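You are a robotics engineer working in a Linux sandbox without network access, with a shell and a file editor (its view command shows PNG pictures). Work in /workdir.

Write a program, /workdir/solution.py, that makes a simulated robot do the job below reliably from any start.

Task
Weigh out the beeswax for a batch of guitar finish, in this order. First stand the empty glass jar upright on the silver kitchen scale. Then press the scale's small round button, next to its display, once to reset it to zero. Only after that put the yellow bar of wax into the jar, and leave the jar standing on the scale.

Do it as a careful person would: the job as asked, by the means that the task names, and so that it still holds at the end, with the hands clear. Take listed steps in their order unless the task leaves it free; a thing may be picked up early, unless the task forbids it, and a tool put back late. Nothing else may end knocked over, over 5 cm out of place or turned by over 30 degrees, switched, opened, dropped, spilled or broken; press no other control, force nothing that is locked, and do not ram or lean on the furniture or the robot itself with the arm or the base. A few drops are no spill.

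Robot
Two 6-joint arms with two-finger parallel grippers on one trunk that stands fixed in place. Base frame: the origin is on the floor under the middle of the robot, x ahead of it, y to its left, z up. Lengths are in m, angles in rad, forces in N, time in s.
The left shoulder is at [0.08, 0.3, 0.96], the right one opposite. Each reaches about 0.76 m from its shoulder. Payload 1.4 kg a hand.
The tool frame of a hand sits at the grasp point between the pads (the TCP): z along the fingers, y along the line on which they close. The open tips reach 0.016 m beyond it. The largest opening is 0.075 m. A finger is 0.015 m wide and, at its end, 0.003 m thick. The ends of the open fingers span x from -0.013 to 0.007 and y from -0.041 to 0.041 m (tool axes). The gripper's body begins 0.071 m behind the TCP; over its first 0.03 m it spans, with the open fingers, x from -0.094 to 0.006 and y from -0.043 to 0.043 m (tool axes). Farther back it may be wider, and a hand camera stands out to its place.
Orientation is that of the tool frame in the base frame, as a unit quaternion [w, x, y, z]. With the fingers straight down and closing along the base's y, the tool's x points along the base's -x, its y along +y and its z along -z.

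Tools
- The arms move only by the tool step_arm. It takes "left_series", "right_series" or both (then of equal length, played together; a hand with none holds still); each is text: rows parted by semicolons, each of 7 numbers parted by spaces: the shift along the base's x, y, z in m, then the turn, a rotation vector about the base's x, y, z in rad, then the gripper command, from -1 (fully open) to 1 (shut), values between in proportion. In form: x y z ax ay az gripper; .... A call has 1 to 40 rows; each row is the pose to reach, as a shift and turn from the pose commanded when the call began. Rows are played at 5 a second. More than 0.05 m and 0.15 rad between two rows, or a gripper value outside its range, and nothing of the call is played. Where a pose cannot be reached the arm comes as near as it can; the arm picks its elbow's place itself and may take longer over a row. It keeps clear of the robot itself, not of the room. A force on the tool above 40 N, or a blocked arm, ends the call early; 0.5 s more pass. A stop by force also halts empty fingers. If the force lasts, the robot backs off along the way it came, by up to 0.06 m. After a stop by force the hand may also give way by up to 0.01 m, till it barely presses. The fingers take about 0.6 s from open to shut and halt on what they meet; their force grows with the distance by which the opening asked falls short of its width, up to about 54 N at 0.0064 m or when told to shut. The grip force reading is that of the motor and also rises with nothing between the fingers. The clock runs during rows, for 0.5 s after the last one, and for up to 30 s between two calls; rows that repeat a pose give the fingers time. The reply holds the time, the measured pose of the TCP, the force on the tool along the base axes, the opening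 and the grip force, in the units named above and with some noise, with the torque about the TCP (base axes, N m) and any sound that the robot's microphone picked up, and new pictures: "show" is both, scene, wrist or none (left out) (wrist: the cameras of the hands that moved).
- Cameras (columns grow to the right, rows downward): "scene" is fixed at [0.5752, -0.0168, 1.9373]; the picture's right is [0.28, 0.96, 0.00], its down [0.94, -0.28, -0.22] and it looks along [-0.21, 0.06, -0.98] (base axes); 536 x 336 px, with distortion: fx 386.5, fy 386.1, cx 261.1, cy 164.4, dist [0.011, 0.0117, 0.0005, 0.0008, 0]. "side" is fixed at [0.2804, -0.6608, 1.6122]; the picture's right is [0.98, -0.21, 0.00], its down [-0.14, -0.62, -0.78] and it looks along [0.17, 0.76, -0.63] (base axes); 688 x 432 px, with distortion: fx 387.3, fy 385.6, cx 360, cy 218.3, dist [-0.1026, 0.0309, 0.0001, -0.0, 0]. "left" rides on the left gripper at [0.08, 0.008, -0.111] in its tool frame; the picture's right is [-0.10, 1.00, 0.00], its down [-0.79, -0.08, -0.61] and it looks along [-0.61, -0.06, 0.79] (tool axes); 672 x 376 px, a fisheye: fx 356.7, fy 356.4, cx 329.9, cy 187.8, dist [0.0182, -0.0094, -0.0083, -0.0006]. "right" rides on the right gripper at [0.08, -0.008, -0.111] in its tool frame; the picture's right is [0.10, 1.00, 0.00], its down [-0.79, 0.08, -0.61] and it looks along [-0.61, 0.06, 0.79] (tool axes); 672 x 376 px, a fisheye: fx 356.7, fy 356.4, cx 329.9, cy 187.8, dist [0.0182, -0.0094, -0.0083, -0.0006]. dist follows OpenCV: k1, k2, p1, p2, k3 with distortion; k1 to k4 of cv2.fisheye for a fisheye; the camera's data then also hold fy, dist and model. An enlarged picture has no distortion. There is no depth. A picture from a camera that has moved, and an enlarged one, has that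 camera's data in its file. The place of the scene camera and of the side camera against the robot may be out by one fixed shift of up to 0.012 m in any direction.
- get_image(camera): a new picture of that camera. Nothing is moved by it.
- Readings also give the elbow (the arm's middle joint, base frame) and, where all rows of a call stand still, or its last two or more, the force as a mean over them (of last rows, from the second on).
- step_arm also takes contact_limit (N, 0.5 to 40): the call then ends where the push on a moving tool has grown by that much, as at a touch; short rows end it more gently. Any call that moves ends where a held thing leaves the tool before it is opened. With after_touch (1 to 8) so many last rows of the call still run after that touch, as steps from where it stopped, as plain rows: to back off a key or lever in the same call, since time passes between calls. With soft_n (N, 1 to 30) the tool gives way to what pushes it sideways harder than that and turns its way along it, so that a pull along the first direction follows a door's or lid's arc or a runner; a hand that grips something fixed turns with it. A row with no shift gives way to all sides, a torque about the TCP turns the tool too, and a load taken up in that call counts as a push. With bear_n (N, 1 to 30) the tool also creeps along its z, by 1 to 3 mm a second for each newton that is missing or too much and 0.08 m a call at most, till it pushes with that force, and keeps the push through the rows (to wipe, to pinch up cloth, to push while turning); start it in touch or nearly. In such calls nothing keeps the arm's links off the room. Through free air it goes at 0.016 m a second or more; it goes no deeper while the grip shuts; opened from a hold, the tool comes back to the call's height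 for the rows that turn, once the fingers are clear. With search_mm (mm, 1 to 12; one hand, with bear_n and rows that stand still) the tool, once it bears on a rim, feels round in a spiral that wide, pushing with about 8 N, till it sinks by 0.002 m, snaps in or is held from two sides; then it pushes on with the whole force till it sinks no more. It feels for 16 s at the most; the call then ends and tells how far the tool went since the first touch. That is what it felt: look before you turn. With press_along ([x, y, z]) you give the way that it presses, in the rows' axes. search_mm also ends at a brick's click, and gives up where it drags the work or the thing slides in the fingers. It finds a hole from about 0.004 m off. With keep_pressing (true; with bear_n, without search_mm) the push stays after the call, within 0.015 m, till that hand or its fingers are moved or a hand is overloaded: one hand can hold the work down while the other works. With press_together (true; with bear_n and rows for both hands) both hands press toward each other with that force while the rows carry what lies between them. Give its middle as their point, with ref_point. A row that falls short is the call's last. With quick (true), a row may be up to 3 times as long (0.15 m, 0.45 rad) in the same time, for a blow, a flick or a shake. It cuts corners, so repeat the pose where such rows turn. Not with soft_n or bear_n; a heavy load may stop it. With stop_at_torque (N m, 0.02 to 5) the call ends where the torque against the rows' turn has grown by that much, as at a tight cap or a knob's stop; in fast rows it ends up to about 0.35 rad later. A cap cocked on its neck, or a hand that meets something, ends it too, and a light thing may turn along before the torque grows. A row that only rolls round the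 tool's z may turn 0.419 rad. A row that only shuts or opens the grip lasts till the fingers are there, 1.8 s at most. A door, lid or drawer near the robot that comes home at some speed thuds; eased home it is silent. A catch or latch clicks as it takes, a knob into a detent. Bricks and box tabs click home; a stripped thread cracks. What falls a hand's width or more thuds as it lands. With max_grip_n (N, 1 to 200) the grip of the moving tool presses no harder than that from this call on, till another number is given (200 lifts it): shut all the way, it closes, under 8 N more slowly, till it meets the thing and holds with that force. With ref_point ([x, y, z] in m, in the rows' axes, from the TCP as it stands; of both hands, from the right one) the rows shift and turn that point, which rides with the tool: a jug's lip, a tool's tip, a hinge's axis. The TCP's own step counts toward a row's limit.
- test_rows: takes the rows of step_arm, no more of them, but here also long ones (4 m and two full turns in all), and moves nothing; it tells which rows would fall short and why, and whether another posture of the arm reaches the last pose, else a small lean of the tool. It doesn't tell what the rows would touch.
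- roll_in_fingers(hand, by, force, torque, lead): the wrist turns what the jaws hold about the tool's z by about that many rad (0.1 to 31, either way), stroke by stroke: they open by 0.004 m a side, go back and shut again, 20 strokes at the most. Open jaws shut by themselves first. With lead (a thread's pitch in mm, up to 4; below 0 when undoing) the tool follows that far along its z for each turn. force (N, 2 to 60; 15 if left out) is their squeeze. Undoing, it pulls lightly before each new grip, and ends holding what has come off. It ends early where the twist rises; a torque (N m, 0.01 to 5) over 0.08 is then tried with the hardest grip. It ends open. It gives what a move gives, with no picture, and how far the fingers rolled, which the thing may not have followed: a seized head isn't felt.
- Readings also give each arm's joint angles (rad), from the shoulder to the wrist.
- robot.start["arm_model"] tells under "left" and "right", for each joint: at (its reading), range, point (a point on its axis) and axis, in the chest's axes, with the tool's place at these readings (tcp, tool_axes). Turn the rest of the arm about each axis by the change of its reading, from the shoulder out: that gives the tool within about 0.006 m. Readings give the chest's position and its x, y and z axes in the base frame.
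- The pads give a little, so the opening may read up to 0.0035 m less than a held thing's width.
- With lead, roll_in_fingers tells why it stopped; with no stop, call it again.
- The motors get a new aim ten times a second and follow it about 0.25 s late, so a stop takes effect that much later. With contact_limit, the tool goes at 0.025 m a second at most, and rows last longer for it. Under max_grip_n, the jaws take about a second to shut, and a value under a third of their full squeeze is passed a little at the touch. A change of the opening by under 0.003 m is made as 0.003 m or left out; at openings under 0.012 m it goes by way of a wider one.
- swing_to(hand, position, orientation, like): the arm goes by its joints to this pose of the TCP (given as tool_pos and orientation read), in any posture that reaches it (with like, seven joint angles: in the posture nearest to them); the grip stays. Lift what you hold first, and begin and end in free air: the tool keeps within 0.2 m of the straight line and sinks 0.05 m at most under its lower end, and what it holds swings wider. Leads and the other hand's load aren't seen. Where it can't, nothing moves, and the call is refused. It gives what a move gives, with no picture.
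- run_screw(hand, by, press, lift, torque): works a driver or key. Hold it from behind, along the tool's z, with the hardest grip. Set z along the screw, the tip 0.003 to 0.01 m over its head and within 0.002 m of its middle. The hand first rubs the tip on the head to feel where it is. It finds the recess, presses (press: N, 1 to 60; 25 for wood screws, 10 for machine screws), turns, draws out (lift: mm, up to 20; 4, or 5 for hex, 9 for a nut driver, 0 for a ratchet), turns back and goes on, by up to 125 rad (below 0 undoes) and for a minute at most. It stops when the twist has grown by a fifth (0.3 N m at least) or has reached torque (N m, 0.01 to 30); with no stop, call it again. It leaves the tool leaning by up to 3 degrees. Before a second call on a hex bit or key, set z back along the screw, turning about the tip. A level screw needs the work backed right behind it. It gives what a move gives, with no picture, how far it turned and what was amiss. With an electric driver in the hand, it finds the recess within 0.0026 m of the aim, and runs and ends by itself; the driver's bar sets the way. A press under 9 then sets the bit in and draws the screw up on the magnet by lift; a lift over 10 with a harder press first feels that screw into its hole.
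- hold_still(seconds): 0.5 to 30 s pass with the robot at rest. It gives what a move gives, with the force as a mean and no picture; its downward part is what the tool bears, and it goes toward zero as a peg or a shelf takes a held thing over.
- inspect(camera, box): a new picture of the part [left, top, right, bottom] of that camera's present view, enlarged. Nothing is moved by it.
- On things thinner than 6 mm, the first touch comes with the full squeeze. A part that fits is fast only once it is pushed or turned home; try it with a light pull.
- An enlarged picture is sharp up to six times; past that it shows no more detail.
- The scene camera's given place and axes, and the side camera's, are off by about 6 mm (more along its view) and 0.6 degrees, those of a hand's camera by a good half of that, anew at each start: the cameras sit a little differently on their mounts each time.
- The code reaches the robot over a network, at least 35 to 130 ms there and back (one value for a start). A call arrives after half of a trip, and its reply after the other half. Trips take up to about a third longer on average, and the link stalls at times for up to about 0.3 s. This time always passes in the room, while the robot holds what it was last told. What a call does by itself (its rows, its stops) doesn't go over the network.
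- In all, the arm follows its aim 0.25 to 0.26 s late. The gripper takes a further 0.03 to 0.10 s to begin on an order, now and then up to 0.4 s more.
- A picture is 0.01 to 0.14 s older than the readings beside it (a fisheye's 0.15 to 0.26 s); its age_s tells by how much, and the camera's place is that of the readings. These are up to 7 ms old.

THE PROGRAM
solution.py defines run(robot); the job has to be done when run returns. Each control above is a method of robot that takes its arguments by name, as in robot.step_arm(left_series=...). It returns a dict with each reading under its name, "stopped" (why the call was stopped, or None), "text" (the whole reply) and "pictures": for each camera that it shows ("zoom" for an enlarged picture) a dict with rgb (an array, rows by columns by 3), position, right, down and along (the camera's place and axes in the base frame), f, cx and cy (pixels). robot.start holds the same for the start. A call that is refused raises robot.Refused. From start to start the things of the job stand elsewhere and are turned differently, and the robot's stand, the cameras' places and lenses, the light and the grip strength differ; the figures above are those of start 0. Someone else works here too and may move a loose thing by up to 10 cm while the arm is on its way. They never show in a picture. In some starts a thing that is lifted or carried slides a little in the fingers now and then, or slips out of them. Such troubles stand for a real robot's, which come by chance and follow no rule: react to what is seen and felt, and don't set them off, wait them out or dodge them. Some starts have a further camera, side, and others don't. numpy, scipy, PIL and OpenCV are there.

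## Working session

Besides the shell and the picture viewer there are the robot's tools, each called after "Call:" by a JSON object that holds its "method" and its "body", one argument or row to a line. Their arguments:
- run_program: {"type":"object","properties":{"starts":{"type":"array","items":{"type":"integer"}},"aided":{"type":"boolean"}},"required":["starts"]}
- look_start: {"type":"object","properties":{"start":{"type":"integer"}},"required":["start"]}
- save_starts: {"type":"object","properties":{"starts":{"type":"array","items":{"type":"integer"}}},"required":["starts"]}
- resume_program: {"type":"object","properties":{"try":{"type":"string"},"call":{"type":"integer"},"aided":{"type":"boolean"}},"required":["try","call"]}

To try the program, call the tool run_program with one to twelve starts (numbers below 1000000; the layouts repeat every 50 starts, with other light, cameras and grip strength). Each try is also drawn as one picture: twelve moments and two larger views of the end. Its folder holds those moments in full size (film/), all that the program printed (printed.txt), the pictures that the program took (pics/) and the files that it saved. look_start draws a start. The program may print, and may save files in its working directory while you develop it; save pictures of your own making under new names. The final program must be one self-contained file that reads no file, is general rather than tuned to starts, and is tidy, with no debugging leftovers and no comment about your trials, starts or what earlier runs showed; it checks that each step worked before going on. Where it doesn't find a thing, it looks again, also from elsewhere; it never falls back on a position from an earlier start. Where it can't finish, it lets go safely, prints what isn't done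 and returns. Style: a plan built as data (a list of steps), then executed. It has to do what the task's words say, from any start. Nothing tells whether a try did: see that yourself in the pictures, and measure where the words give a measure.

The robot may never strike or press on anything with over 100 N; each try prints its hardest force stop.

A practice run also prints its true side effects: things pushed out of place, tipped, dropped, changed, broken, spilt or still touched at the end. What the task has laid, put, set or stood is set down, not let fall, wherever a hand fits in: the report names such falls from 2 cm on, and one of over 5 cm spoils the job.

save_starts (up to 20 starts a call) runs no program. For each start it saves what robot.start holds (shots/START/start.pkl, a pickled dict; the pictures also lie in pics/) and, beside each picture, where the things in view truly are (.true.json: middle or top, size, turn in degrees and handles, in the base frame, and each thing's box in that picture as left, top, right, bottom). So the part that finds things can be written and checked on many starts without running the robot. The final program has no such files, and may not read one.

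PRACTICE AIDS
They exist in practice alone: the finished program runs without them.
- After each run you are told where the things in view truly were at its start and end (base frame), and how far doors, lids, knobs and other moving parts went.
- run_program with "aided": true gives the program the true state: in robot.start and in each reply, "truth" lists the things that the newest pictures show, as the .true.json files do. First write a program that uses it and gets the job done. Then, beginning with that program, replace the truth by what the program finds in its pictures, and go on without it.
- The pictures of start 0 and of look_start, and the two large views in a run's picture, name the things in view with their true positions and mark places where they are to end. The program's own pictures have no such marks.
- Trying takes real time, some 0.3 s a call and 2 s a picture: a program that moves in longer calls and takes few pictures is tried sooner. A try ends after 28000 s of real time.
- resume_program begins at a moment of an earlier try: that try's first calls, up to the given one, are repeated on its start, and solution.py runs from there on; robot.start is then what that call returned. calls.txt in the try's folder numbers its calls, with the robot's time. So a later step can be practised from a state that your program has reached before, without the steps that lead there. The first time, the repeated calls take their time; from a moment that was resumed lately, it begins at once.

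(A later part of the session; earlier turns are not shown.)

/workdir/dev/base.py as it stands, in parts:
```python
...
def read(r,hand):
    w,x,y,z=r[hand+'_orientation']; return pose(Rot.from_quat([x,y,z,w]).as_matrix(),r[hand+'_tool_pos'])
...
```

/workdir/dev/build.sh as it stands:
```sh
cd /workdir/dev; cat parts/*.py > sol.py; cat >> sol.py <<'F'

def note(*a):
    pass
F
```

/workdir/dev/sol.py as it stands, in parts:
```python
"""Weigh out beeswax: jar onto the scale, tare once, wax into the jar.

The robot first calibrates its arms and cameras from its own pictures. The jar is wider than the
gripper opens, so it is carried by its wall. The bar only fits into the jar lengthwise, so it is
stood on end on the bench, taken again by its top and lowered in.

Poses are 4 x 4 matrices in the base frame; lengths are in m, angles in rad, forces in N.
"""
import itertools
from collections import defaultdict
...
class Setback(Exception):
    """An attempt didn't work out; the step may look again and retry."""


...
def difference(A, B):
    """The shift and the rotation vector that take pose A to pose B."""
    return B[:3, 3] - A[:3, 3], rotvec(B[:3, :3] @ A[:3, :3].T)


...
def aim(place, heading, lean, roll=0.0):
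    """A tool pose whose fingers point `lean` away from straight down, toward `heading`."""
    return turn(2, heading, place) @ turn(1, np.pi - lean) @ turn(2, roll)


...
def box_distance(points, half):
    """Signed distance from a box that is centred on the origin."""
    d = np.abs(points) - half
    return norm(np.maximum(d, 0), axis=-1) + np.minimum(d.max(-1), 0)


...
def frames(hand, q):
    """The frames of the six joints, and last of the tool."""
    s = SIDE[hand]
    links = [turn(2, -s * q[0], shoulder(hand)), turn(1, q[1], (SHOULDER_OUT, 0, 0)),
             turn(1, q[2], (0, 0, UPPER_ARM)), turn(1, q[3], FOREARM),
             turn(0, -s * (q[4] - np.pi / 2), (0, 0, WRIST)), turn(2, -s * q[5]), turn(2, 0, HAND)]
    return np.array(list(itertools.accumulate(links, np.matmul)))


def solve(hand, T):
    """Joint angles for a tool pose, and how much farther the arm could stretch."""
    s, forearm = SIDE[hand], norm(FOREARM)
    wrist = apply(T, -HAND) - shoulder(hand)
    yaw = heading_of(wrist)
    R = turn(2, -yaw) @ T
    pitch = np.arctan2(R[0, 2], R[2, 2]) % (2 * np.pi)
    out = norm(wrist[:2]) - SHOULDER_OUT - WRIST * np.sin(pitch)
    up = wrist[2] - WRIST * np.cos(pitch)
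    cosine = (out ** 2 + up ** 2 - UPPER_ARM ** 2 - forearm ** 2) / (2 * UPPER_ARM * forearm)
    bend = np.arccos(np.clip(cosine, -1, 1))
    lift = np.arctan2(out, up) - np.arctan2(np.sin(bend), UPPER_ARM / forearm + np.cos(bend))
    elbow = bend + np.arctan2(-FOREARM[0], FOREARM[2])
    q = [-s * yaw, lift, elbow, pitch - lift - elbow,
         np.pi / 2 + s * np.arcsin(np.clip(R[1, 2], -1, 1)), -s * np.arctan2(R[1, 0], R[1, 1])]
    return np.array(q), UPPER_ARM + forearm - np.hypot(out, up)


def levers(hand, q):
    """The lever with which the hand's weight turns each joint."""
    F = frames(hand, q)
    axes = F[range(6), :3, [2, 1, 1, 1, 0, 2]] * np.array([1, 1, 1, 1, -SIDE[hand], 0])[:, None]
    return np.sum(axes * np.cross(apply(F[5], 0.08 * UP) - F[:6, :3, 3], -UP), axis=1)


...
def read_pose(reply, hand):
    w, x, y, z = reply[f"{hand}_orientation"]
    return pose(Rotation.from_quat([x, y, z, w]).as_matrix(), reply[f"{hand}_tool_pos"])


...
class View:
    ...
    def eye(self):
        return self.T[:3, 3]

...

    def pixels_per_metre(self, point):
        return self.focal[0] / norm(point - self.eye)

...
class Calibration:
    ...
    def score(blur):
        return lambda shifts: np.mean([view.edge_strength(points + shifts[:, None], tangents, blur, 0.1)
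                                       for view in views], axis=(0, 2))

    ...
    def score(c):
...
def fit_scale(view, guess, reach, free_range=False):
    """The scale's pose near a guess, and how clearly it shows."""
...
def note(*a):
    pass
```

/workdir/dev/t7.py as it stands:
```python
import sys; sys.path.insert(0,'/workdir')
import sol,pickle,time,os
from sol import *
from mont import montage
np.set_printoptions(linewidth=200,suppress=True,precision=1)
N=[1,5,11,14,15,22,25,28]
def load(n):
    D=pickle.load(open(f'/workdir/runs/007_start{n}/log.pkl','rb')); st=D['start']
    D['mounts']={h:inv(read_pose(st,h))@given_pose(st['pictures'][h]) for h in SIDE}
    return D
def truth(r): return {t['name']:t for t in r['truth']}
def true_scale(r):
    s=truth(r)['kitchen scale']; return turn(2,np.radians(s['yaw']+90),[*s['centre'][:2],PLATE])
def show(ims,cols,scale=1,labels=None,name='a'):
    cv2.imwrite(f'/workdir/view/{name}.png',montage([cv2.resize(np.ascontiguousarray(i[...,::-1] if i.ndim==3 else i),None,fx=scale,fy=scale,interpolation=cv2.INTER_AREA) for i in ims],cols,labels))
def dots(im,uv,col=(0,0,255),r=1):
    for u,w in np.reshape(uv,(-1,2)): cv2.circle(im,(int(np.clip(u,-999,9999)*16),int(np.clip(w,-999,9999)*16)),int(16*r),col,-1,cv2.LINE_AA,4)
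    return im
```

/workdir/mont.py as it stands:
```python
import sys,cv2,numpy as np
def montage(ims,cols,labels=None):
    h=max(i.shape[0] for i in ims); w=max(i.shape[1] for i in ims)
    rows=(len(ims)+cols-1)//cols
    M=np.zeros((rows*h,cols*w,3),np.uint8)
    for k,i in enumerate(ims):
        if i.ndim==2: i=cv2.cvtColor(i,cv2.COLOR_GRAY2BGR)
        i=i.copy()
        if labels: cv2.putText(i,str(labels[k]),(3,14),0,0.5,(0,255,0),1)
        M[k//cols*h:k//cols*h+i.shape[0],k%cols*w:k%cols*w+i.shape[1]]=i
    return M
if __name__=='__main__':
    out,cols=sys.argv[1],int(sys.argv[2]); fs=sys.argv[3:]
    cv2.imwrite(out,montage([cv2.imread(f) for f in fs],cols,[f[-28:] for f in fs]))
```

```bash
cd /workdir/dev && mkdir -p old && cp -r parts old/parts1 && cp sol.py old/sol1.py && cat > parts/10_geometry.py <<'E'
"""Weigh out beeswax: jar onto the scale, tare once, wax into the jar.

The robot first calibrates its arms and cameras on the grain of the bench. The jar is wider than the
gripper opens, so it is carried by its wall. The bar only fits into the jar lengthwise, so it is
stood on end on the bench, taken again by its top and lowered in.

Poses are 4 x 4 matrices in the base frame, and most functions also take whole stacks of them.
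Lengths are in m, angles in rad, forces in N.
"""
import itertools
from collections import defaultdict, namedtuple

import cv2
import numpy as np
from numpy.linalg import inv, norm
from scipy.optimize import least_squares
from scipy.spatial.transform import Rotation

# ------------------------------------------------------------------------------ the things

BENCH, PLATE = 0.900, 0.918

# The jar's frame lies in the middle of its underside, the bar's in its centre.
JAR_RADIUS, JAR_BORE, JAR_HEIGHT, JAR_FLOOR = 0.038, 0.035, 0.110, 0.004
WAX_HALF, WAX_ROUNDING = np.array([0.035, 0.0225, 0.0125]), 0.004

# The scale's frame lies in the middle of its plate, with x pointing away from the display.
SCALE_HALF, SCALE_CORNER = np.array([0.110, 0.085]), 0.020
DISPLAY_AT, DISPLAY_HALF = np.array([-0.086, 0.0, 0.0]), np.array([0.012, 0.030])
BUTTON_AT, BUTTON_RADIUS = np.array([-0.086, -0.055, 0.003]), 0.009


class Setback(Exception):
    """An attempt didn't work out; the step may look again and retry."""


# ------------------------------------------------------------------------------ geometry

X, Y, UP = np.eye(3)


def unit(v):
    return v / np.maximum(norm(v, axis=-1, keepdims=True), 1e-12)


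def rot(vector):
    return Rotation.from_rotvec(vector).as_matrix()


def rotvec(matrix):
    return Rotation.from_matrix(matrix).as_rotvec()


def pose(axes, place):
    T = np.zeros(np.broadcast_shapes(np.shape(axes)[:-2], np.shape(place)[:-1]) + (4, 4))
    T[..., :3, :3], T[..., :3, 3], T[..., 3, 3] = axes, place, 1
    return T


def axes_of(T):
    return T[..., :3, :3]


def place_of(T):
    return T[..., :3, 3]


def turn(axis, angle, place=(0, 0, 0)):
    return pose(rot(np.multiply.outer(angle, axis)), place)


def shift(by):
    return pose(np.eye(3), by)


def nudged(T, by):
    """The pose moved by a shift and a rotation vector, both in the base's axes."""
    return pose(rot(by[..., 3:]) @ axes_of(T), place_of(T) + by[..., :3])


def difference(A, B):
    """The shift and the rotation vector that take pose A to pose B."""
    return np.concatenate([place_of(B) - place_of(A), rotvec(axes_of(B) @ inv(axes_of(A)))], -1)


def apply(T, points):
    if np.ndim(points) == 1:
        return axes_of(T) @ points + place_of(T)
    return points @ axes_of(T).swapaxes(-1, -2) + place_of(T)[..., None, :]


def level(heading):
    return np.stack([np.cos(heading), np.sin(heading), np.zeros_like(heading)], -1)


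def heading_of(v):
    return np.arctan2(v[..., 1], v[..., 0])


def aim(place, heading, lean, roll=0.0):
    """A tool pose whose fingers point `lean` away from straight down, toward `heading`."""
    return turn(UP, heading, place) @ turn(Y, np.pi - lean) @ turn(UP, roll)


def grid(*axes):
    return np.stack(np.meshgrid(*axes, indexing="ij"), -1).reshape(-1, len(axes))


def span(half, step):
    count = int(round(half / step))
    return np.arange(-count, count + 1) * step


def box_distance(points, half, rounding=0.0):
    """Signed distance from a box that is centred on the origin."""
    d = np.abs(points) - half + rounding
    return norm(np.maximum(d, 0), axis=-1) + np.minimum(d.max(-1), 0) - rounding


def soften(errors, tolerance):
    """Residuals whose squares grow only slowly beyond the tolerance."""
    size = np.maximum(norm(errors, axis=-1, keepdims=True), 1e-12)
    return (errors / size * np.sqrt(np.log1p((size / tolerance) ** 2))).ravel()


# ------------------------------------------------------------------------------ kinematics

SIDE = {"left": 1, "right": -1}
JOINT_LOW = np.array([-2.58, -1.536, 0.035, -1.536, 0.035, -2.059])
JOINT_HIGH = np.array([3.02, 2.059, 3.054, 1.536, 3.107, 2.059])
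UPPER_ARM, FOREARM, WRIST = 0.264, np.array([-0.06, 0.0, 0.245]), 0.074
SHOULDER_OUT, HAND = 0.02, np.array([0.044, 0.0, 0.1665])
OPEN = 0.075
TIP = np.array([0.006, 0.0, 0.016])  # where the fingers' straight edges end, in the tool frame


def shoulder(hand):
    return np.array([0.06, 0.3 * SIDE[hand], 0.96])


def frames(hand, q):
    """The frames of the six joints, and last of the tool."""
    s, q = SIDE[hand], np.transpose(q)
    links = [turn(UP, -s * q[0], shoulder(hand)), turn(Y, q[1], SHOULDER_OUT * X),
             turn(Y, q[2], UPPER_ARM * UP), turn(Y, q[3], FOREARM),
             turn(X, -s * (q[4] - np.pi / 2), WRIST * UP), turn(UP, -s * q[5]), shift(HAND)]
    return list(itertools.accumulate(links, np.matmul))


def solve(hand, T):
    """Joint angles for a tool pose, and how much farther the arm could stretch."""
    s, forearm = SIDE[hand], norm(FOREARM)
    wrist = apply(T, -HAND) - shoulder(hand)
    yaw = heading_of(wrist)
    R = np.moveaxis(turn(UP, -yaw) @ T, (-2, -1), (0, 1))
    pitch = np.arctan2(R[0, 2], R[2, 2]) % (2 * np.pi)
    out = norm(wrist[..., :2], axis=-1) - SHOULDER_OUT - WRIST * np.sin(pitch)
    up = wrist[..., 2] - WRIST * np.cos(pitch)
    cosine = (out ** 2 + up ** 2 - UPPER_ARM ** 2 - forearm ** 2) / (2 * UPPER_ARM * forearm)
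    bend = np.arccos(np.clip(cosine, -1, 1))
    lift = np.arctan2(out, up) - np.arctan2(np.sin(bend), UPPER_ARM / forearm + np.cos(bend))
    elbow = bend + np.arctan2(-FOREARM[0], FOREARM[2])
    q = [-s * yaw, lift, elbow, pitch - lift - elbow,
         np.pi / 2 + s * np.arcsin(np.clip(R[1, 2], -1, 1)), -s * np.arctan2(R[1, 0], R[1, 1])]
    return np.transpose(q), UPPER_ARM + forearm - np.hypot(out, up)


def levers(hand, q):
    """The lever with which the hand's weight turns each joint."""
    F = frames(hand, q)
    weight = apply(F[5], 0.08 * UP)
    return np.transpose([np.cross(weight - place_of(joint), axes_of(joint) @ axis)[..., 2]
                         for joint, axis in zip(F, [UP, Y, Y, Y, -SIDE[hand] * X, UP])])


def finger_corners(side, opening, back):
    """The corners of a finger's cross-sections, `back` behind its tip, in the tool frame."""
    width = np.interp(back, [0, 0.045, 0.057, 0.068], [0.011, 0.051, 0.066, 0.099])
    thickness = np.interp(back, [0, 0.028, 0.07], [0.003, 0.0075, 0.023])
    return np.vstack([TIP + np.column_stack([-a * width, side * (opening / 2 + b * thickness), -back])
                      for a in (0, 1) for b in (0, 1)])


def read_pose(reply, hand):
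    w, x, y, z = reply[f"{hand}_orientation"]
    return pose(Rotation.from_quat([x, y, z, w]).as_matrix(), reply[f"{hand}_tool_pos"])


E
cat > parts/20_view.py <<'E'
# ------------------------------------------------------------------------------ pictures

Shot = namedtuple("Shot", "camera picture joints")


def given_pose(picture):
    axes = np.column_stack([picture[k] for k in ("right", "down", "along")])
    return pose(rot(rotvec(axes)), picture["position"])


def blurred(image, sigma):
    return cv2.GaussianBlur(image, (0, 0), sigma)


def sample(image, pixels):
    pixels = np.clip(pixels, -9999, 9999).astype(np.float32)
    return cv2.remap(image, pixels[..., 0], pixels[..., 1], cv2.INTER_LINEAR)


class View:
    """An enlarged (and so undistorted) picture with the pose of its camera."""

    def __init__(self, picture, T):
        self.rgb, self.T, self.eye = np.asarray(picture["rgb"], np.float32), T, place_of(T)
        self.focal, self.centre = picture["f"], np.array([picture["cx"], picture["cy"]]) + PIXEL_SHIFT
        self._slopes = {}

    def project(self, points):
        d = (points - self.eye) @ axes_of(self.T)
        return d[..., :2] / np.maximum(d[..., 2:], 1e-3) * self.focal + self.centre

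    def rays(self, pixels):
        xy = (np.reshape(pixels, (-1, 2)) - self.centre) / self.focal
        return unit(np.column_stack([xy, np.ones(len(xy))])) @ axes_of(self.T).T

    def density(self, point):
        """Pixels per metre at a point."""
        return self.focal / norm(point - self.eye)

    def unfold(self, image, corner, across, down, size):
        """A flat patch of the room seen square on; `across` and `down` are one pixel's steps."""
        square = grid([0, size[0]], [0, size[1]])
        d = (corner + square @ [across, down] - self.eye) @ axes_of(self.T)
        seen = d[:, :2] / d[:, 2:] * self.focal + self.centre
        mapping = cv2.getPerspectiveTransform(np.float32(square), np.float32(seen))
        return cv2.warpPerspective(image, mapping, size, flags=cv2.INTER_LINEAR | cv2.WARP_INVERSE_MAP)

    def edge_strength(self, points, tangents, blur, faint):
        """From 0 to 1 for each point: how clearly an edge runs through it along its tangent."""
        blur = round(max(blur, 0.8), 1)
        if blur not in self._slopes:
            self._slopes[blur] = np.gradient(blurred(np.log(self.rgb + 30), blur) * np.float32(blur), axis=(1, 0))
        at = self.project(points)
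        way = unit(self.project(points + 1e-4 * tangents) - at).astype(np.float32)
        du, dv = (sample(slope, at) for slope in self._slopes[blur])
        across = norm(du * way[..., 1:] - dv * way[..., :1], axis=-1)
        along = norm(du * way[..., :1] + dv * way[..., 1:], axis=-1)
        return np.maximum(across - 2 * along, 0) / (across + faint)


def land(eyes, rays, height):
    """Where rays reach a height."""
    return eyes + rays * (height - eyes[..., 2:]) / rays[..., 2:]


def climb(score, start, steps, rounds=4):
    """Climb to the nearest peak of a score that rates many candidates at once."""
    best, moves = np.asarray(start, float), grid(*[[0, -s, s] for s in steps])
    for _ in range(rounds):
        for _ in range(8):
            scores = score(best + moves)
            best = best + moves[scores.argmax()]
            if scores.argmax() == 0:
                break
        moves = moves / 2
    return best, scores.max()


def peaks(score, candidates, count, apart):
    """The best candidates whose places lie some way apart."""
    parts = np.array_split(candidates, len(candidates) // 1000 + 1)
    scores, found = np.concatenate([score(part) for part in parts]), []
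    while len(found) < count and scores.max() > -np.inf:
        found.append(candidates[scores.argmax()])
        scores[norm(candidates[:, :2] - found[-1][:2], axis=1) < apart] = -np.inf
    return found

PIXEL_SHIFT = 0.0
E
cat > parts/30_calib.py <<'E'
# ------------------------------------------------------------------------------ self-calibration

SAG = np.array([0.0, 0.025, 0.005, 0.032, 0.1, 0.0])  # each joint's give per metre of lever
BACKLASH = np.array([0.0021, 0, 0, 0, 0, 0.0006])

# Likely sizes of a camera's errors: its shift and turn, then its arm's, then the joints' offsets.
FIXED_ERRORS = np.array([0.005, 0.005, 0.01] + [0.006] * 3)
ARM_ERRORS = np.array([0.004] * 6 + [0.012, 0.005, 0.003, 0.003, 0.02, 0.005] + [0.008] * 3 + [0.04] * 3)

CHART_CORNER, CHART_STEP, CHART_SIZE = np.array([0.25, -0.55, BENCH]), 0.001, (750, 1150)
PATCH = 24


class Calibration:
    """Converts between what the robot reads and where its hands and cameras truly are."""

    def __init__(self, mounts, errors=()):
        self.mounts, self.errors = mounts, defaultdict(lambda: 0 * ARM_ERRORS, errors)

    def _base(self, hand):
        return nudged(shift(shoulder(hand)), self.errors[hand][6:12]) @ shift(-shoulder(hand))

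    def _bend(self, hand, q):
        return self.errors[hand][12:] + SAG * levers(hand, q)

    def true_pose(self, hand, joints):
        return self._base(hand) @ frames(hand, joints + self._bend(hand, joints))[-1]

    def joints(self, hand, T):
        """The readings for a true pose, and how far inside the arm's range they are."""
        q, stretch = solve(hand, inv(self._base(hand)) @ T)
        both = np.array([q - self._bend(hand, q), q])
        room = np.minimum(both - JOINT_LOW, JOINT_HIGH - both).min((0, -1))
        return both[0], np.minimum(room, 10 * stretch)

    def camera_pose(self, camera, picture, joints):
        seat = nudged(np.eye(4), self.errors[camera][:6])
        if camera in SIDE:
            return self.true_pose(camera, joints) @ self.mounts[camera] @ seat
        return given_pose(picture) @ seat

    def view(self, shot):
        return View(shot.picture, self.camera_pose(*shot))


def chart(view):
    """The bench's fine grain as seen from straight above, and where the view shows it."""
    def unfold(image):
        return view.unfold(np.float32(image), CHART_CORNER, CHART_STEP * X, CHART_STEP * Y, CHART_SIZE)

    grey = view.rgb.mean(2)
    steep = view.rays(grid(*map(np.arange, grey.shape))[:, ::-1])[:, 2].reshape(grey.shape) < -0.3
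    shown = unfold(steep & (blurred(grey, 3) > 60)) > 0.99
    light = np.log(unfold(grey) + 30)
    grain = blurred(light, 0.8) - blurred(light, 3)
    return shown * grain / np.sqrt(blurred(grain ** 2, 4) + 0.005 ** 2), shown


def window(image, row, column, half):
    return image[row - half:row + half, column - half:column + half]


def locate_patch(patch, area):
    """The offset (columns, rows) of a patch from the middle of an area, or None if it's unclear."""
    fit = cv2.matchTemplate(area, patch, cv2.TM_CCORR)
    _, top, _, (u, v) = cv2.minMaxLoc(fit)
    if min(u, v) == 0 or max(u, v) == len(fit) - 1 or top <= 0.15 * np.sum(patch ** 2):
        return None
    before, after = fit[[v, v - 1], [u - 1, u]], fit[[v, v + 1], [u + 1, u]]
    cv2.circle(fit, (u, v), 6, 0, -1)
    if fit.max() > 0.7 * top:
        return None
    return [u, v] + (after - before) / (4 * top - 2 * (after + before) + 1e-6) - len(fit) // 2


def match_grain(views, reach):
    """Spots of the bench that two views share: the views' numbers and the spot in each one's frame."""
    charts, numbers, spots = [chart(view) for view in views], [], []
    edge = PATCH + reach
    for column, row in grid(*[np.arange(edge, size - edge, 32) for size in CHART_SIZE]):
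        seeing = [k for k, (_, shown) in enumerate(charts) if window(shown, row, column, PATCH).all()]
        spot = CHART_CORNER + CHART_STEP * np.array([column, row, 0])
        for first, other in itertools.product(seeing[:1], seeing[1:]):
            offset = locate_patch(window(charts[first][0], row, column, PATCH),
                                  window(charts[other][0], row, column, edge))
            if offset is not None:
                numbers.append([first, other])
                spots.append([apply(inv(views[first].T), spot),
                              apply(inv(views[other].T), spot + CHART_STEP * np.append(offset, 0))])
    return np.reshape(numbers, (-1, 2)).astype(int), np.reshape(spots, (-1, 2, 3))


def calibrate(shots, mounts, x=None):
    """Fit the errors of arms and cameras so that all shots agree about the grain of the bench."""
    cameras = np.array([shot.camera for shot in shots])
    likely = {camera: ARM_ERRORS if camera in SIDE else FIXED_ERRORS for camera in cameras}
    cuts = np.cumsum([len(sizes) for sizes in likely.values()])

    def model(x):
        return Calibration(mounts, {c: e * likely[c] for c, e in zip(likely, np.split(x, cuts))})

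    def gaps(x):
        guess, T = model(x), np.empty((len(shots), 4, 4))
        for camera in likely:
            own = [shot for shot in shots if shot.camera == camera]
            T[cameras == camera] = guess.camera_pose(camera, own[0].picture, np.array([s.joints for s in own]))
        met = land(place_of(T)[numbers], np.einsum("nkij,nkj->nki", axes_of(T)[numbers], spots), BENCH)
        return (met[:, 0] - met[:, 1])[:, :2]

    def residuals(x, tolerance):
        return np.append(soften(gaps(x), tolerance), x)

    x = np.zeros(cuts[-1]) if x is None else x
    for reach, tolerances in ((64, (0.02, 0.005, 0.0015)), (32, (0.005, 0.001)), (10, (0.0005,))):
        numbers, spots = match_grain([model(x).view(shot) for shot in shots], reach)
        for tolerance in tolerances:
            x = least_squares(residuals, x, args=(tolerance,), ftol=1e-4, max_nfev=15).x
        agreeing = np.bincount(numbers[norm(gaps(x), axis=1) < 0.001].ravel(), minlength=len(shots))
        note("calibration", len(numbers), 1000 * np.median(norm(gaps(x), axis=1)), [agreeing[cameras == c] for c in likely])
    if any(np.sum(agreeing[cameras == hand] >= 8) < 6 for hand in SIDE):
        raise Setback("the cameras don't agree about the bench")
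    return model(x)


E
python - <<'E'
s=open('parts/40_find.py').read().replace('pixels_per_metre','density').replace('turn(2,','turn(UP,')
open('parts/40_find.py','w').write(s)
s=open('t7.py').read().replace('turn(2,','turn(UP,').replace("    return D\n","""    prev={h:np.array([-.7,-.39,1.7,1.46,1.57,0]) for h in SIDE}; S=[]
    for c,p in D['shots']:
        q=None
        if c in SIDE: r=solve(c,given_pose(p)@inv(D['mounts'][c]))[0]; q=r-BACKLASH*np.sign(r-prev[c]); prev[c]=r
        S.append(Shot(c,p,q))
    D['shots']=S
    return D
""")
open('t7.py','w').write(s)
E
sh build.sh; cat > c8.py <<'E'
from t7 import *
sol.note=lambda k,n,m,a:print('  ',n,'%.2f'%m,*a[-2:])
for n in N:
    D=load(n); t=time.time(); m=calibrate(D['shots'],D['mounts']); t=time.time()-t; pickle.dump(dict(m.errors),open(f'c8_{n}.pkl','wb')); S=true_scale(D['start']); o=[]
    for c,k,r,p in D['views']:
        if k=='scale': T,q=fit_scale(m.view(Shot(c,p,None)),S,.02); d=difference(S,T); o.append(f'{c} {d[:2]*1000} {np.degrees(d[5]):.1f} q{q:.2f}')
    print(n,'%.1fs'%t,' | '.join(o),*[m.errors[h][:3]*1000 for h in SIDE],flush=True)
E
python c8.py
```

```text
   496 0.44 [15  1  0  7  4  0  6 10  7  1] [39 10 10 18 12 14 24  3 12 21]
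   1006 0.37 [57 24  8 35 23 22 42 33 34 45] [76 32 30 25 23 35 64 19 22 30]
   1626 0.39 [92 40  9 50 20 24 71 53 52 47] [96 55 46 50 42 47 88 32 45 49]
1 15.2s scene [-2.1  0.9] 0.4 q0.56 | side [-1.8  0.4] 0.1 q0.65 [ 0.4 -1.8 -0. ] [ 2.4 -1.4  0. ]
   491 0.48 [14  6  1  8 11  3  5  8 10  5] [ 5  0  2 12 16 15 49 21 11 24]
   1075 0.36 [165  33  20  45  20   5  48  32  35  36] [83 36 21 39 37 28 76 61 48 46]
   1487 0.38 [248  39  28  54  20   2  65  41  54  44] [108  96  47  62  54  42  98  76  64  62]
5 11.1s scene [-4.5  0.8] 0.9 q0.53 | side [-4.9  0.5] 0.4 q0.73 [3.7 1.2 8.4] [4.6 3.6 0.1]
   434 0.56 [15  7  8 21  4  7 16 24 20 11] [ 1  1  0  2 11  4  9  9  4  1]
   872 0.39 [39 22 14 30 19 14 41 33 31 34] [37 20 16 39 26 20 52 47 35 41]
   1674 0.44 [91 42 29 46 36 18 72 69 63 40] [80 52 52 77 56 58 92 85 63 59]
11 12.4s scene [-3.6  3.5] 0.1 q0.64 | side [-4.2  2.8] 0.0 q0.68 [ 3.2 -1.7  4.9] [ 2.7 -0.  -0.8]
   761 0.42 [23 11  9 29 15 12 22 16 23 15] [49 21  8 34  3  1 28 44 35 38]
   1075 0.30 [41 18 17 37 22 15 32 30 36 31] [62 18 14 45 38 35 57 57 40 63]
   1682 0.39 [76 39 25 57 39 35 71 56 47 49] [91 33 23 60 49 48 97 76 59 77]
14 12.6s scene [3.4 0.1] -0.1 q0.61 | side [ 3.4 -0.9] -0.4 q0.74 [-0.9 -3.8  7.8] [2.6 1.3 2. ]
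   506 0.67 [14 13 24 26  9  8 33 18 18 26] [13 15  4  5  1  1  1  7 12  1]
   1008 0.45 [50 33 33 27 38 27 52 34 39 41] [41 42 26 31 35 29 47 42 41 32]
   1460 0.46 [68 46 37 32 48 23 85 53 49 48] [63 53 36 40 48 41 66 60 50 49]
15 11.6s scene [ 2.5 -1.6] -0.0 q0.60 | side [ 2.6 -2.6] -0.1 q0.67 [ 2.3 -4.4 -6. ] [1.2 2.5 0. ]
   543 0.55 [37 15  3  3  4  1  1 19 21  2] [ 4  2  1  8 31 17 30 25  8  4]
   974 0.40 [48 23 18 36 40 17 49 28 33 34] [37 29 19 33 44 26 49 51 37 43]
   1705 0.41 [98 47 41 55 57 16 72 32 39 52] [81 58 42 66 50 54 99 94 76 60]
22 13.6s scene [-0.4  2. ] 0.1 q0.60 | side [-0.4  1. ] -0.1 q0.55 [-1.5  0.3  4.8] [4.6 2.6 3. ]
   449 0.51 [ 3  1  1  6 10  9 22  9  4  3] [ 3 22 13 14 29 28 14 11  7  5]
   1027 0.40 [47 33 26 27 36 28 59 48 49 50] [26 41 38 46 43 47 44 38 29 32]
   1410 0.43 [103  35  33  41  49  34  70  66  62  51] [31 61 39 56 56 48 68 51 41 55]
25 11.3s scene [-3.8 -0.3] -0.4 q0.60 | side [-4.  0.] -0.3 q0.64 [-3.5  1.6  5.4] [1.5 3.1 1.5]
   488 0.54 [3 0 2 5 2 1 5 1 1 4] [ 5  2  1 18 28 19 13  7  8  0]
   977 0.41 [40 16  8 35 27 16 27 27 33 39] [35 21  4 39 44 27 43 35 36 34]
   1590 0.52 [65 32 19 53 46 36 42 45 53 47] [58 44 12 54 50 39 78 51 50 42]
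28 14.6s scene [ 1.5 -0.5] 0.3 q0.58 | side [ 1.9 -1.1] 0.4 q0.53 [-1.9  1.2  3.3] [ 1.5 -0.7  4.5]
```

```bash
cd /workdir/dev && cat > f8.py <<'E'
from t7 import *
ims=[]
for n in N:
    D=load(n); m=Calibration(D['mounts'],pickle.load(open(f'c8_{n}.pkl','rb')))
    for h,o,p in D['fingers']:
        if abs(o-.075)>.01: continue
        v=View(p,m.mounts[h]@nudged(np.eye(4),m.errors[h][:6])); row=[]
        for s in(-1,1):
            c=v.project(TIP+[0,s*o/2,0]).astype(int); x0,y0=c[0]-22,c[1]-8; K=5
            im=cv2.resize(p['rgb'][y0:y0+60,x0:x0+45],None,fx=K,fy=K,interpolation=cv2.INTER_CUBIC); im=(255*(im/255)**.6).astype(np.uint8)
            dots(im,(v.project(finger_corners(s,o,np.arange(0,.03,.004)))-[x0,y0]+.5)*K-.5,(0,255,0),2); row.append(im)
        ims.append(np.hstack(row))
show(ims,4)
E
python f8.py
```

```text
(no output)
```

View /workdir/view/a.png

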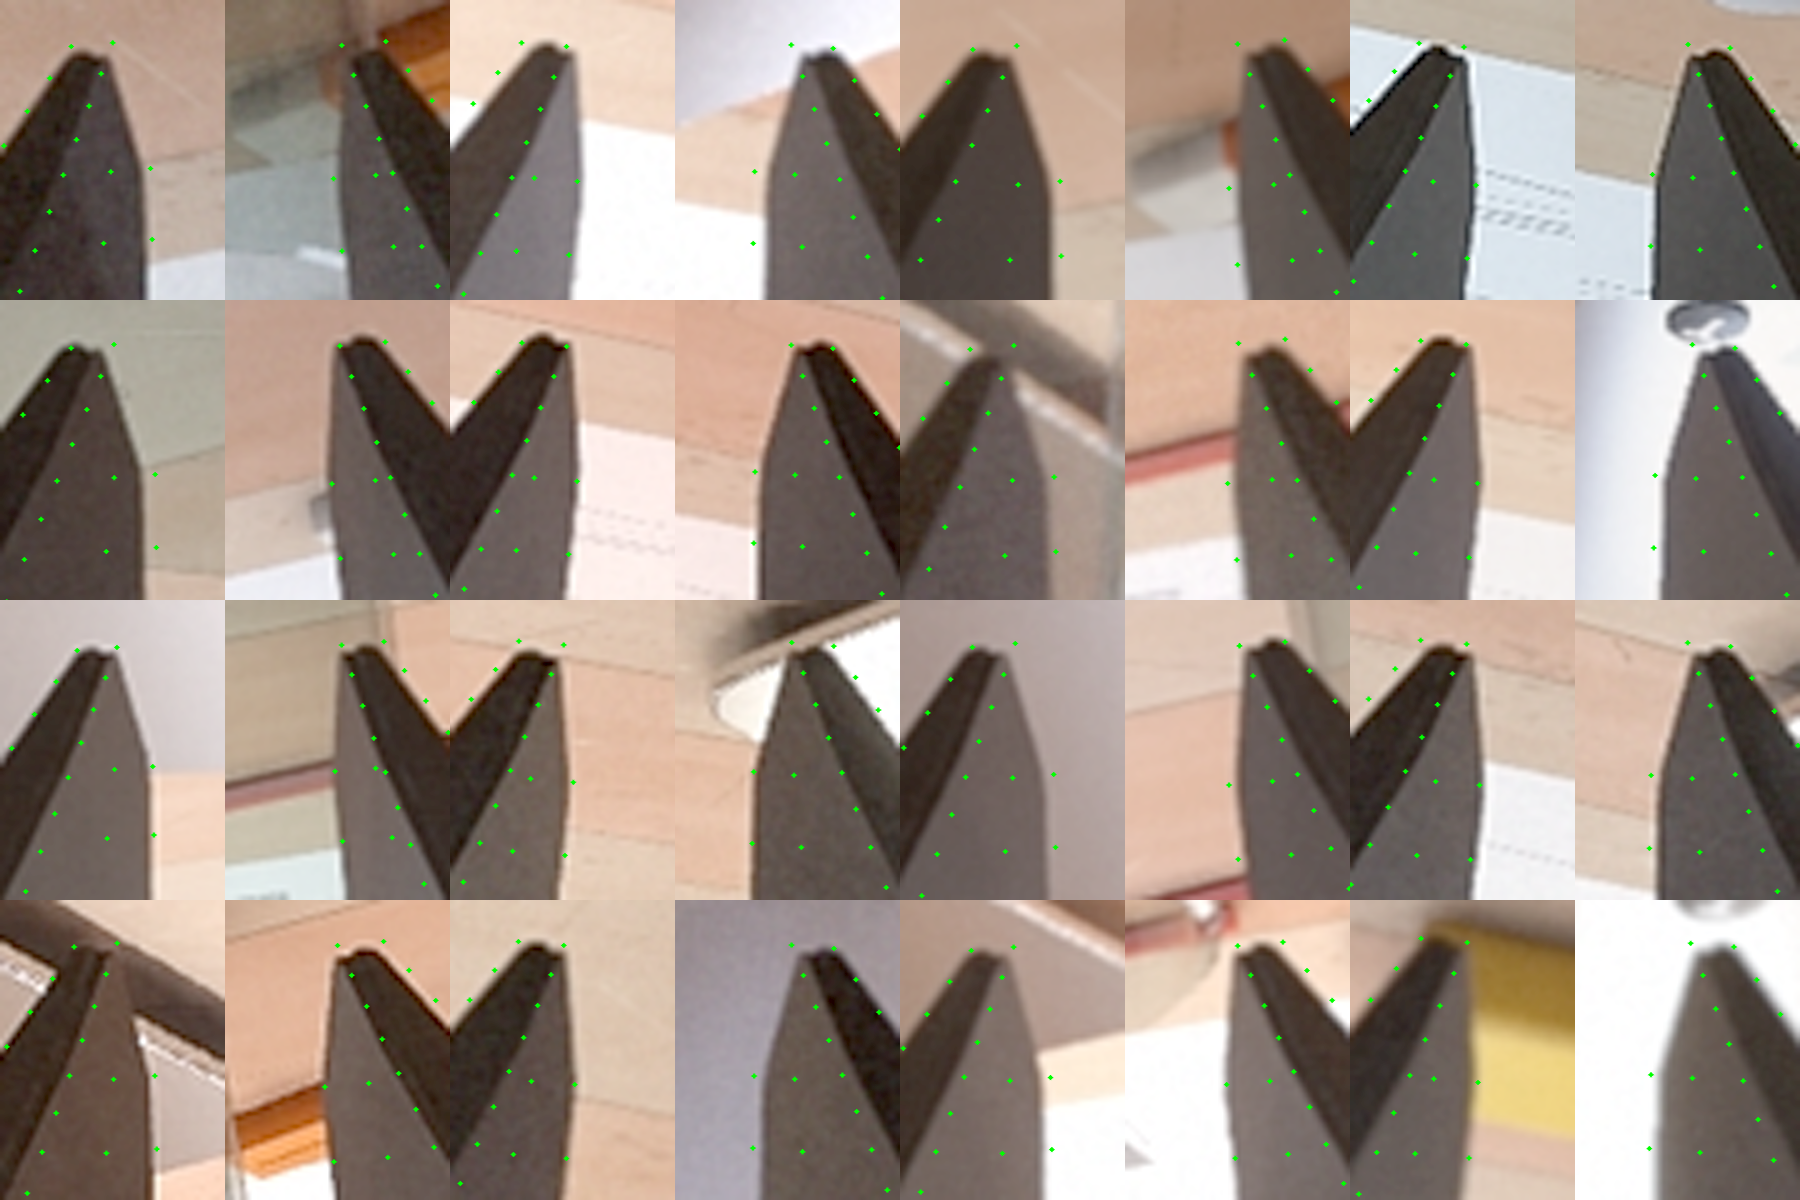

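```bash
cd /workdir/dev && cat > c9.py <<'E'
from t7 import *
cv2.setNumThreads(1)
rng=np.random.default_rng(int(sys.argv[1])); L=[]
sol.note=lambda k,n,m,a:L.append('%.2f %d/%d'%(m,a[-2].sum(),a[-1].sum()))
for n in N:
    D=load(n); E=pickle.load(open(f'c8_{n}.pkl','rb')); x=[np.zeros(6)]*2; L.clear(); ds=[]
    for h in SIDE:
        d=np.radians([8,6,7])*rng.choice([-1,1],3); e=np.zeros(18); e[15:]=E[h][15:]-d; e[6]=E[h][6]-.23*d[0]; x.append(e/ARM_ERRORS); ds.append(np.sign(d))
    try: m=calibrate(D['shots'],D['mounts'],np.concatenate(x)); print(n,'ok',*[np.degrees(abs(m.errors[h]-E[h])[12:].max()).round(2) for h in SIDE],L,*ds,flush=True)
    except Setback: print(n,'FAIL',L,*ds,flush=True)
E
export OMP_NUM_THREADS=1 OPENBLAS_NUM_THREADS=1; python c9.py 0 > o0.txt & 
export OMP_NUM_THREADS=1 OPENBLAS_NUM_THREADS=1; cd /workdir/dev; python - <<'E'
from t7 import *
cv2.setNumThreads(1)
for n in N[:4]:
  for s in (0,-.5):
    sol.PIXEL_SHIFT=s; L=[]; sol.note=lambda k,n,m,a:L.append(m)
    D=load(n); calibrate(D['shots'],D['mounts']); print(n,s,L[-1])
E
wait; cat o0.txt
```

```text
1 0 0.3928031939810786
1 -0.5 0.4036113449975577
5 0 0.3776432884710138
5 -0.5 0.38670164711906574
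11 0 0.44302243380275796
11 -0.5 0.43186860615994616
14 0 0.3925510065877729
14 -0.5 0.3897671888290705
1 FAIL ['0.26 1/9', '0.37 9/292', '0.46 17/531'] [1. 1. 1.] [-1. -1. -1.]
5 ok 0.09 0.03 ['0.27 5/7', '0.37 163/367', '0.38 598/712'] [-1. -1. -1.] [1. 1. 1.]
11 FAIL ['0.27 6/3', '0.44 4/45', '0.52 10/659'] [1. 1. 1.] [1. 1. 1.]
14 FAIL ['0.19 1/1', '0.33 142/4', '0.48 484/4'] [ 1.  1. -1.] [ 1.  1. -1.]
15 ok 0.02 0.03 ['0.49 9/28', '0.49 330/323', '0.47 491/507'] [-1.  1.  1.] [-1.  1.  1.]
22 ok 0.01 0.03 ['0.32 13/2', '0.47 291/186', '0.42 516/682'] [ 1. -1. -1.] [ 1. -1.  1.]
25 ok 0.01 0.01 ['0.25 15/12', '0.43 353/359', '0.43 530/500'] [-1. -1. -1.] [-1. -1. -1.]
28 ok 0.09 0.02 ['0.25 10/6', '0.47 256/293', '0.53 426/475'] [-1. -1. -1.] [1. 1. 1.]
```

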